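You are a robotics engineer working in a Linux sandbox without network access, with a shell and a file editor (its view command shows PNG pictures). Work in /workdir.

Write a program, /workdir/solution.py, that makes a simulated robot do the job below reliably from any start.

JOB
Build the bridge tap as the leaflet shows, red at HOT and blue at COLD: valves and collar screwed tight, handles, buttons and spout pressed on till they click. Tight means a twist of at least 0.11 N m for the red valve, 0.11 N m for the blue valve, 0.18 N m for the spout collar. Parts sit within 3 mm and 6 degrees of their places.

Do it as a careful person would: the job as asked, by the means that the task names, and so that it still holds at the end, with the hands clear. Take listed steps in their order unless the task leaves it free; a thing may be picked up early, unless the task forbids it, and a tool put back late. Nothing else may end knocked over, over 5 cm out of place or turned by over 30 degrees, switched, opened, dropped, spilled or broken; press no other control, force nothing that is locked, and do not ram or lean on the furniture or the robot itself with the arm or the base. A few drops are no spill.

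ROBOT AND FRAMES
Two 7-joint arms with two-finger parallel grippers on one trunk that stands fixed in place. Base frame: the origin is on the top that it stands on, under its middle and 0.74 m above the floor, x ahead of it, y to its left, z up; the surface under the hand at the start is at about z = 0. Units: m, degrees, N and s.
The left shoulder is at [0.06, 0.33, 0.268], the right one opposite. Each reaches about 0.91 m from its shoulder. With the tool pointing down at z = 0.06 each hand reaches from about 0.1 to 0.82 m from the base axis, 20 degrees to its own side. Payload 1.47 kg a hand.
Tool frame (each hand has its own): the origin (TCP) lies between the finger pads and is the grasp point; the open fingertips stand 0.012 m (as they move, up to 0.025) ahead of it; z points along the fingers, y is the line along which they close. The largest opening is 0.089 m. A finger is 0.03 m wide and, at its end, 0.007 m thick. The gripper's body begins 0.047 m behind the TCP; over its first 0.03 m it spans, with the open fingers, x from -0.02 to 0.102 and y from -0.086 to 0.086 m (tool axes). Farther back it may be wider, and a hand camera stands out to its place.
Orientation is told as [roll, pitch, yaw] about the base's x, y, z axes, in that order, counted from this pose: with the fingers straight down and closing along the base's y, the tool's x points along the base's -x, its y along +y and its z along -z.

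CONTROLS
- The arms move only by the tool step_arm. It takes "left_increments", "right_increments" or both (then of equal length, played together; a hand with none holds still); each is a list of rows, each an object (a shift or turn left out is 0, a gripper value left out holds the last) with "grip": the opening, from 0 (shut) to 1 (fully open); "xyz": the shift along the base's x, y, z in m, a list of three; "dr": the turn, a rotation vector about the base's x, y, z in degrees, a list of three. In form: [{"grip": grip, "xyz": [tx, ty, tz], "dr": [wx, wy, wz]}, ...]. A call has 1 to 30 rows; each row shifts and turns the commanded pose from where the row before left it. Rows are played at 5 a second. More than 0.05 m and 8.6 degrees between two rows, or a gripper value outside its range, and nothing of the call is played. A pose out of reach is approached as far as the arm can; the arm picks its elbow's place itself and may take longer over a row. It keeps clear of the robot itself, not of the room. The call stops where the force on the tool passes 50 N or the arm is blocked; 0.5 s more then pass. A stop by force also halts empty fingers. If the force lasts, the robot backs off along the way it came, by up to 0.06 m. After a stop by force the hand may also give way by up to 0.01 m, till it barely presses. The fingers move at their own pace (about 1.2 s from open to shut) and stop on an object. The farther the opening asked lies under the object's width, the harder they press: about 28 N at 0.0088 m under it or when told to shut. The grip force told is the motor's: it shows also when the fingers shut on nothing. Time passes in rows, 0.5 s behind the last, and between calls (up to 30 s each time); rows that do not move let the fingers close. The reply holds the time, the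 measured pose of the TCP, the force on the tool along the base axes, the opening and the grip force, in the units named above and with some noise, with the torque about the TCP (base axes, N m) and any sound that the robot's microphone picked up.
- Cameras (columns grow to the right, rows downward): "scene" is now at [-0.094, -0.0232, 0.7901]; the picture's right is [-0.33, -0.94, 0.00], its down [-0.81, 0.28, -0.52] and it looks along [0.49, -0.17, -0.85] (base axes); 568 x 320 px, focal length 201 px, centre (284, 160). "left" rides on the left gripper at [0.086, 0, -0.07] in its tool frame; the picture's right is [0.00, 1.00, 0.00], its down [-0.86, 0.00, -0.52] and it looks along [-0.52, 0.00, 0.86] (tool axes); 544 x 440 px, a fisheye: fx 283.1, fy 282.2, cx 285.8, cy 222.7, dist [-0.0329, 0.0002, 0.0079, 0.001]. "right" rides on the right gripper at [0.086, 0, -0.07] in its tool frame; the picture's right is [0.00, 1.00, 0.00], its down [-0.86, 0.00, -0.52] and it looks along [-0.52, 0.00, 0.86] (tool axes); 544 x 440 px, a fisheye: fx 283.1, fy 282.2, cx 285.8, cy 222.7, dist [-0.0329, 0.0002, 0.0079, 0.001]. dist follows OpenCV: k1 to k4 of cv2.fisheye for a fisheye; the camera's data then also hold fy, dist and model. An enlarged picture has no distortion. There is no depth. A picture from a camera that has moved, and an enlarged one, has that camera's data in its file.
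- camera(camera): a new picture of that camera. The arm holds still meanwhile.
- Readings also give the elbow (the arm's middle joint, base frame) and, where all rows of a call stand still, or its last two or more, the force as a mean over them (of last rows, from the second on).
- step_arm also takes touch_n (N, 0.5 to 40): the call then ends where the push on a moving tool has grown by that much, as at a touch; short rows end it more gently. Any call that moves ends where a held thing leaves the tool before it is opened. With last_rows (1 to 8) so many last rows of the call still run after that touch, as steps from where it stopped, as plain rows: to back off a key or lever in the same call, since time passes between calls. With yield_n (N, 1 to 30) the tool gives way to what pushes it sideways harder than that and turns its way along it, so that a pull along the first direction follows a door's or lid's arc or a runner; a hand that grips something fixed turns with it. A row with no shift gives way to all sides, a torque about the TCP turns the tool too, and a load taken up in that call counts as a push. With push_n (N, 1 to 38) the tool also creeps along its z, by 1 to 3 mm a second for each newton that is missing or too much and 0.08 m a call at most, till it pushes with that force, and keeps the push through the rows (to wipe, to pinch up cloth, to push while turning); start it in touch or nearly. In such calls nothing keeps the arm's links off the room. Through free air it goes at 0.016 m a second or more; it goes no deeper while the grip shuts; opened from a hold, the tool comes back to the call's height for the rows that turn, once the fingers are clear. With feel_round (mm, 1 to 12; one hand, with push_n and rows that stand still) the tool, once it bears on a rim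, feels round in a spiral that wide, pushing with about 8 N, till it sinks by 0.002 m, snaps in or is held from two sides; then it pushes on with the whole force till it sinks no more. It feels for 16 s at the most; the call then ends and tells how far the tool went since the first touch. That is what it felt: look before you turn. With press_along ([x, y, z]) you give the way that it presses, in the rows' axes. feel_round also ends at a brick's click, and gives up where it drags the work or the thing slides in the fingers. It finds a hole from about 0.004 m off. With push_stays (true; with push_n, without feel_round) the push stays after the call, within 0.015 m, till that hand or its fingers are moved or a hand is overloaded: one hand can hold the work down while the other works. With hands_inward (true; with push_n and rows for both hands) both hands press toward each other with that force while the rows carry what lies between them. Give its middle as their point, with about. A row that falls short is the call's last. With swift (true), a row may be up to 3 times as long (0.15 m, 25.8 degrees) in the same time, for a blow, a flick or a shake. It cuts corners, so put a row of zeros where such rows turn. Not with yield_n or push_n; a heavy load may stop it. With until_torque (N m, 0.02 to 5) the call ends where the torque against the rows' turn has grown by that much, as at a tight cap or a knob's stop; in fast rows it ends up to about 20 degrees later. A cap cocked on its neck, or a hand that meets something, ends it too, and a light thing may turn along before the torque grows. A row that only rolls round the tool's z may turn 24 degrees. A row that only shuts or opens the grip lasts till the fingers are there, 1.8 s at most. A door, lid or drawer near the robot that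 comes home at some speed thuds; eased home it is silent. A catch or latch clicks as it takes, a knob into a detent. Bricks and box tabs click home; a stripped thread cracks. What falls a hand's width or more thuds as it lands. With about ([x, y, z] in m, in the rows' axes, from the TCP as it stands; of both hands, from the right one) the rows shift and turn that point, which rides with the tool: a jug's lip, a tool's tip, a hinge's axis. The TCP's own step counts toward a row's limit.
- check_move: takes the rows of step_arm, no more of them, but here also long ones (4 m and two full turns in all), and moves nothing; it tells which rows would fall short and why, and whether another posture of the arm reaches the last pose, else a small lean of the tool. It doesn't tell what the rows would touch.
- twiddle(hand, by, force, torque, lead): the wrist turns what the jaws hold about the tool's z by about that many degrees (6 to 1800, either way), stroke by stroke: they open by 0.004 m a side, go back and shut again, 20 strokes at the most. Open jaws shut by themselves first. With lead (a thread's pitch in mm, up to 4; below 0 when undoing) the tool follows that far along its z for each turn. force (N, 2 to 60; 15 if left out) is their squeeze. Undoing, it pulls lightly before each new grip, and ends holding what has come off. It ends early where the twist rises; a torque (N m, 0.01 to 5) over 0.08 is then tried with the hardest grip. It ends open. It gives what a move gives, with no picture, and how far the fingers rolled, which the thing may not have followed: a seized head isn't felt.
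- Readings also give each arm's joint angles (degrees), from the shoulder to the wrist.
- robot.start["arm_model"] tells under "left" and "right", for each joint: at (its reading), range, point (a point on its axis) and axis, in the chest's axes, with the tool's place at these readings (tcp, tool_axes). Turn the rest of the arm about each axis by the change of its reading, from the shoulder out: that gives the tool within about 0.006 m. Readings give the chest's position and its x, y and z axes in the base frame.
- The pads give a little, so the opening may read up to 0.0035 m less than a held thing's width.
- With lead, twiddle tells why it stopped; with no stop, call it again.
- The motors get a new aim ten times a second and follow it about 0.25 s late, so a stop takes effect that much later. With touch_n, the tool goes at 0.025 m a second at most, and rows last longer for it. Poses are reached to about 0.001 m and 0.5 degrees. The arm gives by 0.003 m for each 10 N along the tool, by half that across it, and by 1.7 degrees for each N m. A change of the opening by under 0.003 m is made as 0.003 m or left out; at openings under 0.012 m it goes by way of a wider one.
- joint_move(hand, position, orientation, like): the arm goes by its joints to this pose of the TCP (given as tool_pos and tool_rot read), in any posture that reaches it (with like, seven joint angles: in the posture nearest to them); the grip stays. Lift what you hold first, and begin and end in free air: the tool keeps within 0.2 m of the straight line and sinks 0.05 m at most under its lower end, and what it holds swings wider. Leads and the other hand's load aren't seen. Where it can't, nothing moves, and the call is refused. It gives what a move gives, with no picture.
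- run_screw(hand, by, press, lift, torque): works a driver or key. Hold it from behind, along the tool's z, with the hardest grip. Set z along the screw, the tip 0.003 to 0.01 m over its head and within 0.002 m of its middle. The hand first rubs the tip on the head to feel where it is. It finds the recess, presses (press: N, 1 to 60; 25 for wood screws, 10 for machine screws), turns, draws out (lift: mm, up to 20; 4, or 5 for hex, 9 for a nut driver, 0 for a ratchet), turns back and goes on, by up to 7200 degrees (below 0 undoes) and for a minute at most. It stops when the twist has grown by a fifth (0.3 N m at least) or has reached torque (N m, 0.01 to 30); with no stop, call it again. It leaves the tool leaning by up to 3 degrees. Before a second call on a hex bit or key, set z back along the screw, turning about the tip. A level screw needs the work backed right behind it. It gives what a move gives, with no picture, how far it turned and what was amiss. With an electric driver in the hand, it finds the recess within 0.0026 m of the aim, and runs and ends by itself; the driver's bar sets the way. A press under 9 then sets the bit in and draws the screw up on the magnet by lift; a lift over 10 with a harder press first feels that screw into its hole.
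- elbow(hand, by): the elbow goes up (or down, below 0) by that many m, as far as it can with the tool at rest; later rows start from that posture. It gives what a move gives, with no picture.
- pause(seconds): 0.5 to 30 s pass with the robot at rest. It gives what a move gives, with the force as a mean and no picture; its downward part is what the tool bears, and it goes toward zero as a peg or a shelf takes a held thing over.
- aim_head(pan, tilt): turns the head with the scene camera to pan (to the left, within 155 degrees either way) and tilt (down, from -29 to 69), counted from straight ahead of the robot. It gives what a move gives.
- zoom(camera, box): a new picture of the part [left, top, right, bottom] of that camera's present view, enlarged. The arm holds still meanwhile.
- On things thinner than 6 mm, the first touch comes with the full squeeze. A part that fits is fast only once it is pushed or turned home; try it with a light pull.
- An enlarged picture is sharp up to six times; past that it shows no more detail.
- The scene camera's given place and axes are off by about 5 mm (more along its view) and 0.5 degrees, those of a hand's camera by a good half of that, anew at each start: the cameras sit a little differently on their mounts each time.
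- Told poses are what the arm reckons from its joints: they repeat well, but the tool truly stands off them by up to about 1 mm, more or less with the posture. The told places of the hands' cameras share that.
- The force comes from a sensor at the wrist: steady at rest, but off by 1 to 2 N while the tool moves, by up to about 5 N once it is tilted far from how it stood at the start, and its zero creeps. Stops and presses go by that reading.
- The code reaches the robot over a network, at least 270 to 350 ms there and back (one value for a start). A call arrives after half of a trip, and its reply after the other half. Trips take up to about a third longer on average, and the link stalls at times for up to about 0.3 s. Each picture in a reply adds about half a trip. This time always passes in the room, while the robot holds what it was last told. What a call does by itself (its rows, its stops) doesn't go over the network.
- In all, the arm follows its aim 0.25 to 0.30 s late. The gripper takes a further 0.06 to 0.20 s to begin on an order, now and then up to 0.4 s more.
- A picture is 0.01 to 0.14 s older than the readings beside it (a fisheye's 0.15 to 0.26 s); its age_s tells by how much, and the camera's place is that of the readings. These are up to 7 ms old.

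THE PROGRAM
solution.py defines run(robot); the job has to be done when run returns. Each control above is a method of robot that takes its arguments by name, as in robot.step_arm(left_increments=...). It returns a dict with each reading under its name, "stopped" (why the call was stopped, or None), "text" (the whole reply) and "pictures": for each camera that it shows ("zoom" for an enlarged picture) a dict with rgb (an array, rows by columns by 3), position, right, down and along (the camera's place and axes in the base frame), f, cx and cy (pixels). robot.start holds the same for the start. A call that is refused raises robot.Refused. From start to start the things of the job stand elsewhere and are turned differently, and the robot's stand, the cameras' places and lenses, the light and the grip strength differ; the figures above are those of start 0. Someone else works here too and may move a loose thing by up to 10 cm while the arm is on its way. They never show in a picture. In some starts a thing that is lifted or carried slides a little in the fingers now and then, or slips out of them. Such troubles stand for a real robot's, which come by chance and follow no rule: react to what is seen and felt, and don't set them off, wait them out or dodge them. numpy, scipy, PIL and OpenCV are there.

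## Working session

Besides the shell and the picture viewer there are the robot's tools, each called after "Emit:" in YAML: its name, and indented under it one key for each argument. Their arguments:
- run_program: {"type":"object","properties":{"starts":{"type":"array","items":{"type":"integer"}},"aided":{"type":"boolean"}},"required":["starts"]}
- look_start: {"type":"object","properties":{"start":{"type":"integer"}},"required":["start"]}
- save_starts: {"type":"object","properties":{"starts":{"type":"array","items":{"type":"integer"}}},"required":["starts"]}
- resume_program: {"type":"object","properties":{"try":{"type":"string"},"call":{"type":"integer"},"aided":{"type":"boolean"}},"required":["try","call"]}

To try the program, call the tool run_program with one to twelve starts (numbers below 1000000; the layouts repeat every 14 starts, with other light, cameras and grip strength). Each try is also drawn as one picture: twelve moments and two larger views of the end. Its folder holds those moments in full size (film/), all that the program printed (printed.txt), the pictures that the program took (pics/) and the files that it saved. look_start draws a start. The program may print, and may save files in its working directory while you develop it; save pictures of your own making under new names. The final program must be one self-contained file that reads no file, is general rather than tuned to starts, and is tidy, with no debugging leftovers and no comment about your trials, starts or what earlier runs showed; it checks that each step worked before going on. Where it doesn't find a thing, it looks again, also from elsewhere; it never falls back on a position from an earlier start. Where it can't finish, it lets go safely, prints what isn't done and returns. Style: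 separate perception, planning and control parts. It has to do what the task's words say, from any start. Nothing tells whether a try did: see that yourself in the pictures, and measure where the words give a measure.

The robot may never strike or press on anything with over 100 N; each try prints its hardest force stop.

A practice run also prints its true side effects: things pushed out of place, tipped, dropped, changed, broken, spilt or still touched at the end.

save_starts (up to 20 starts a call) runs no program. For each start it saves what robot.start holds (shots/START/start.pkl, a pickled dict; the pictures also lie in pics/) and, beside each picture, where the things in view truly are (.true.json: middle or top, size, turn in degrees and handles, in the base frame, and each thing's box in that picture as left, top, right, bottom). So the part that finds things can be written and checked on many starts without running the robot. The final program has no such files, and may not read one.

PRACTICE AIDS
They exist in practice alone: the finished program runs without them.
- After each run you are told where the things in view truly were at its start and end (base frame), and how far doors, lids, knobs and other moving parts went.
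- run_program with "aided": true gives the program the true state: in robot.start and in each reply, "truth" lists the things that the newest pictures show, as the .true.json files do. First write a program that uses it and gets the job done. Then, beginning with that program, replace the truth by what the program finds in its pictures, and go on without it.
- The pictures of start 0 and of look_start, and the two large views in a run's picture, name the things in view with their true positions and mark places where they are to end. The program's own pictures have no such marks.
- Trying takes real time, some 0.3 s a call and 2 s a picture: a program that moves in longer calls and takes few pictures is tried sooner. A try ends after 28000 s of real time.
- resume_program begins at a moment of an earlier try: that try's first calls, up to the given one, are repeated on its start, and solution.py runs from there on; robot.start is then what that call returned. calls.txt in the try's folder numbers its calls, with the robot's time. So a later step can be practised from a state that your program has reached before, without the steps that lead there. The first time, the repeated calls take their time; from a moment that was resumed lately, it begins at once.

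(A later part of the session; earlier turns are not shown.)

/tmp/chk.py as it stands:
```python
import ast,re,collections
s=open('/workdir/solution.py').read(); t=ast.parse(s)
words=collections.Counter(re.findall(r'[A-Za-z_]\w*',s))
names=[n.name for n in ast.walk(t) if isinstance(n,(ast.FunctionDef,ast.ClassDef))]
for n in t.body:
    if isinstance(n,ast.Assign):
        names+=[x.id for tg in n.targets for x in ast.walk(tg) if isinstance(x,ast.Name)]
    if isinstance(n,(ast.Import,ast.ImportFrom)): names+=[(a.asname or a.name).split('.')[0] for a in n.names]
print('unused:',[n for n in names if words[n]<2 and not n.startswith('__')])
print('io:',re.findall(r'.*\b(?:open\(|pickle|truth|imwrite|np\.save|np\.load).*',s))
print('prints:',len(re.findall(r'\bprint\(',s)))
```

Emit:
run_program:
  starts: [168]

```text
start 168: the program ran to its end; ended at 4167 s after 1825 calls; force stops 2, the hardest at 50 N; side effects: none; picture: runs/089_start168/film.png
truly, at the start (base frame, m): valve shroud middle [0.413, -0.673, 0.016], turned -138.0 degrees; valve shroud middle [0.315, -0.503, 0.016], turned 49.0 degrees; nylon bush middle [0.271, -0.341, 0.013], turned -16.0 degrees; red valve middle [0.173, -0.208, 0.012], turned -105.0 degrees; cross handle middle [0.067, -0.176, 0.011], turned -37.0 degrees; red index button middle [0.294, -0.117, 0.008], turned -53.0 degrees; blue valve middle [0.138, -0.073, 0.012], turned -141.0 degrees; cross handle middle [0.125, 0.043, 0.011], turned -45.0 degrees; blue index button middle [0.303, -0.062, 0.008], turned 56.0 degrees; spout collar middle [0.413, -0.165, 0.013], turned -97.0 degrees; swan neck spout middle [0.719, -0.425, 0.092], turned 45.0 degrees; leaflet middle [0.534, -0.062, 0.133],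 turned -47.0 degrees; valve block middle [0.141, -0.141, 0.01], turned -45.0 degrees
truly, at the end (base frame, m): valve shroud middle [0.413, -0.673, 0.016], turned -138.0 degrees; valve shroud middle [0.275, -0.233, 0.131], turned 113.0 degrees; nylon bush middle [0.271, -0.341, 0.013], turned -16.0 degrees; red valve middle [0.276, -0.233, 0.128], turned 146.0 degrees; cross handle middle [0.067, -0.176, 0.011], turned -37.0 degrees; red index button middle [0.294, -0.117, 0.008], turned -53.0 degrees; blue valve middle [0.403, -0.361, 0.128], turned -37.0 degrees; cross handle middle [0.125, 0.043, 0.011], turned -45.0 degrees; blue index button middle [0.303, -0.062, 0.008], turned 56.0 degrees; spout collar middle [0.411, -0.164, 0.013], turned -96.0 degrees; swan neck spout middle [0.818, -0.339, 0.022], turned 156.0 degrees
Setback with the red valve at HOT: the left hand met something.
Setback with the valve shroud at COLD: the valve shroud did not come between the fingers as it should.
Setback with the valve shroud at COLD: the left arm found no way.
Setback with the valve shroud at COLD: the valve shroud did not come between the fingers as it should.
Setback with the valve shroud at COLD: the left arm found no way.
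Setback with the valve shroud at COLD: the valve shroud did not come between the fingers as it should.
Setback with the valve shroud at COLD: the left arm found no way.
Setback with the valve shroud at COLD: the valve shroud did not come between the fingers as it should.
Setback with the valve shroud at COLD: the right arm was stopped: stopped (right hand): the force on the tool passed its limit at 50 N (the readings are from after the stop); the commanded pose is now the measured one.
Setback with the valve shroud at COLD: the right arm was stopped: stopped (right hand): the force on the tool passed its limit at 50 N (the readings are from after the stop); the commanded pose is now the measured one.
Stopped because the right arm was stopped: stopped (right hand): the force on the tool passed its limit at 50 N (the readings are from after the stop); the commanded pose is now the measured one. Not done: valve shroud at COLD, cross handle at HOT, cross handle at COLD, red index button at HOT, blue index button at COLD, nylon bush, spout collar, swan neck spout.
```

```bash
cd /workdir && ls runs/089_start168 && cmp solution.py solution_plain_087.py; cat runs/089_start168/printed.txt | cut -c1-150; wc -l runs/089_start168/calls.txt; grep -n -i "stop" runs/089_start168/calls.txt | head -20
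```

```text
calls.txt
film
film.png
pics
printed.txt
solution.py
solution.py solution_plain_087.py differ: byte 57121, line 1177
Setback with the red valve at HOT: the left hand met something.
Setback with the valve shroud at COLD: the valve shroud did not come between the fingers as it should.
Setback with the valve shroud at COLD: the left arm found no way.
Setback with the valve shroud at COLD: the valve shroud did not come between the fingers as it should.
Setback with the valve shroud at COLD: the left arm found no way.
Setback with the valve shroud at COLD: the valve shroud did not come between the fingers as it should.
Setback with the valve shroud at COLD: the left arm found no way.
Setback with the valve shroud at COLD: the valve shroud did not come between the fingers as it should.
Setback with the valve shroud at COLD: the right arm was stopped: stopped (right hand): the force on the tool passed its limit at 50 N (the readings a
Setback with the valve shroud at COLD: the right arm was stopped: stopped (right hand): the force on the tool passed its limit at 50 N (the readings a
Stopped because the right arm was stopped: stopped (right hand): the force on the tool passed its limit at 50 N (the readings are from after the stop)
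1794 runs/089_start168/calls.txt
```

View /workdir/runs/089_start168/film.png

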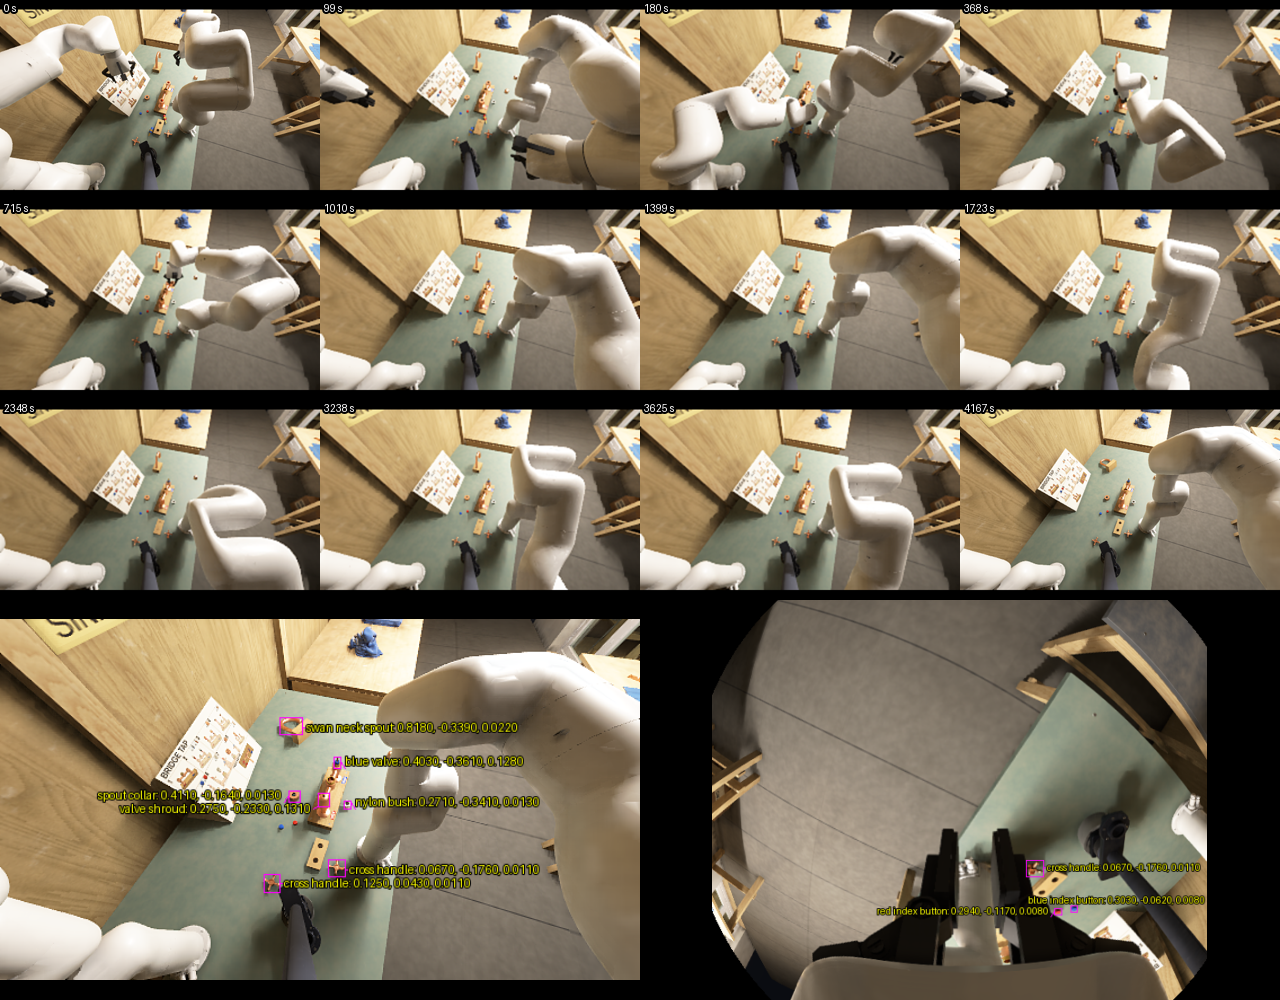

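```bash
cd /workdir && mv src src_ctx20_discarded && cp -r src_ctx20_base src && cp solution_plain_087.py solution.py && for d in runs/087_start*; do cmp solution.py $d/solution.py && echo "same as $d"; done; python3 -m py_compile solution.py && echo compiles; python3 /tmp/chk.py; cut -c1-140 runs/087_start168/printed.txt
```

```text
same as runs/087_start159
same as runs/087_start160
same as runs/087_start161
same as runs/087_start162
same as runs/087_start163
same as runs/087_start164
same as runs/087_start165
same as runs/087_start166
same as runs/087_start167
same as runs/087_start168
compiles
unused: []
io: []
prints: 3
Setback with the red valve at HOT: the left hand met something.
Setback with the blue valve at COLD: the right hand met something.
Setback with the blue valve at COLD: the right arm was stopped: stopped in row 1 (right hand): the arm was blocked; the commanded pose is no
Setback with the swan neck spout: the swan neck spout was not found.
Setback with the swan neck spout: the swan neck spout was not found.
Setback with the swan neck spout: the swan neck spout was not found.
Setback with the swan neck spout: the swan neck spout was not found.
Setback with the swan neck spout: the swan neck spout was not found.
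Setback with the swan neck spout: the swan neck spout was not found.
Setback with the swan neck spout: the swan neck spout was not found.
Setback with the swan neck spout: the swan neck spout was not found.
Setback with the swan neck spout: the swan neck spout was not found.
Stopped because the swan neck spout was not found. Not done: swan neck spout.
```

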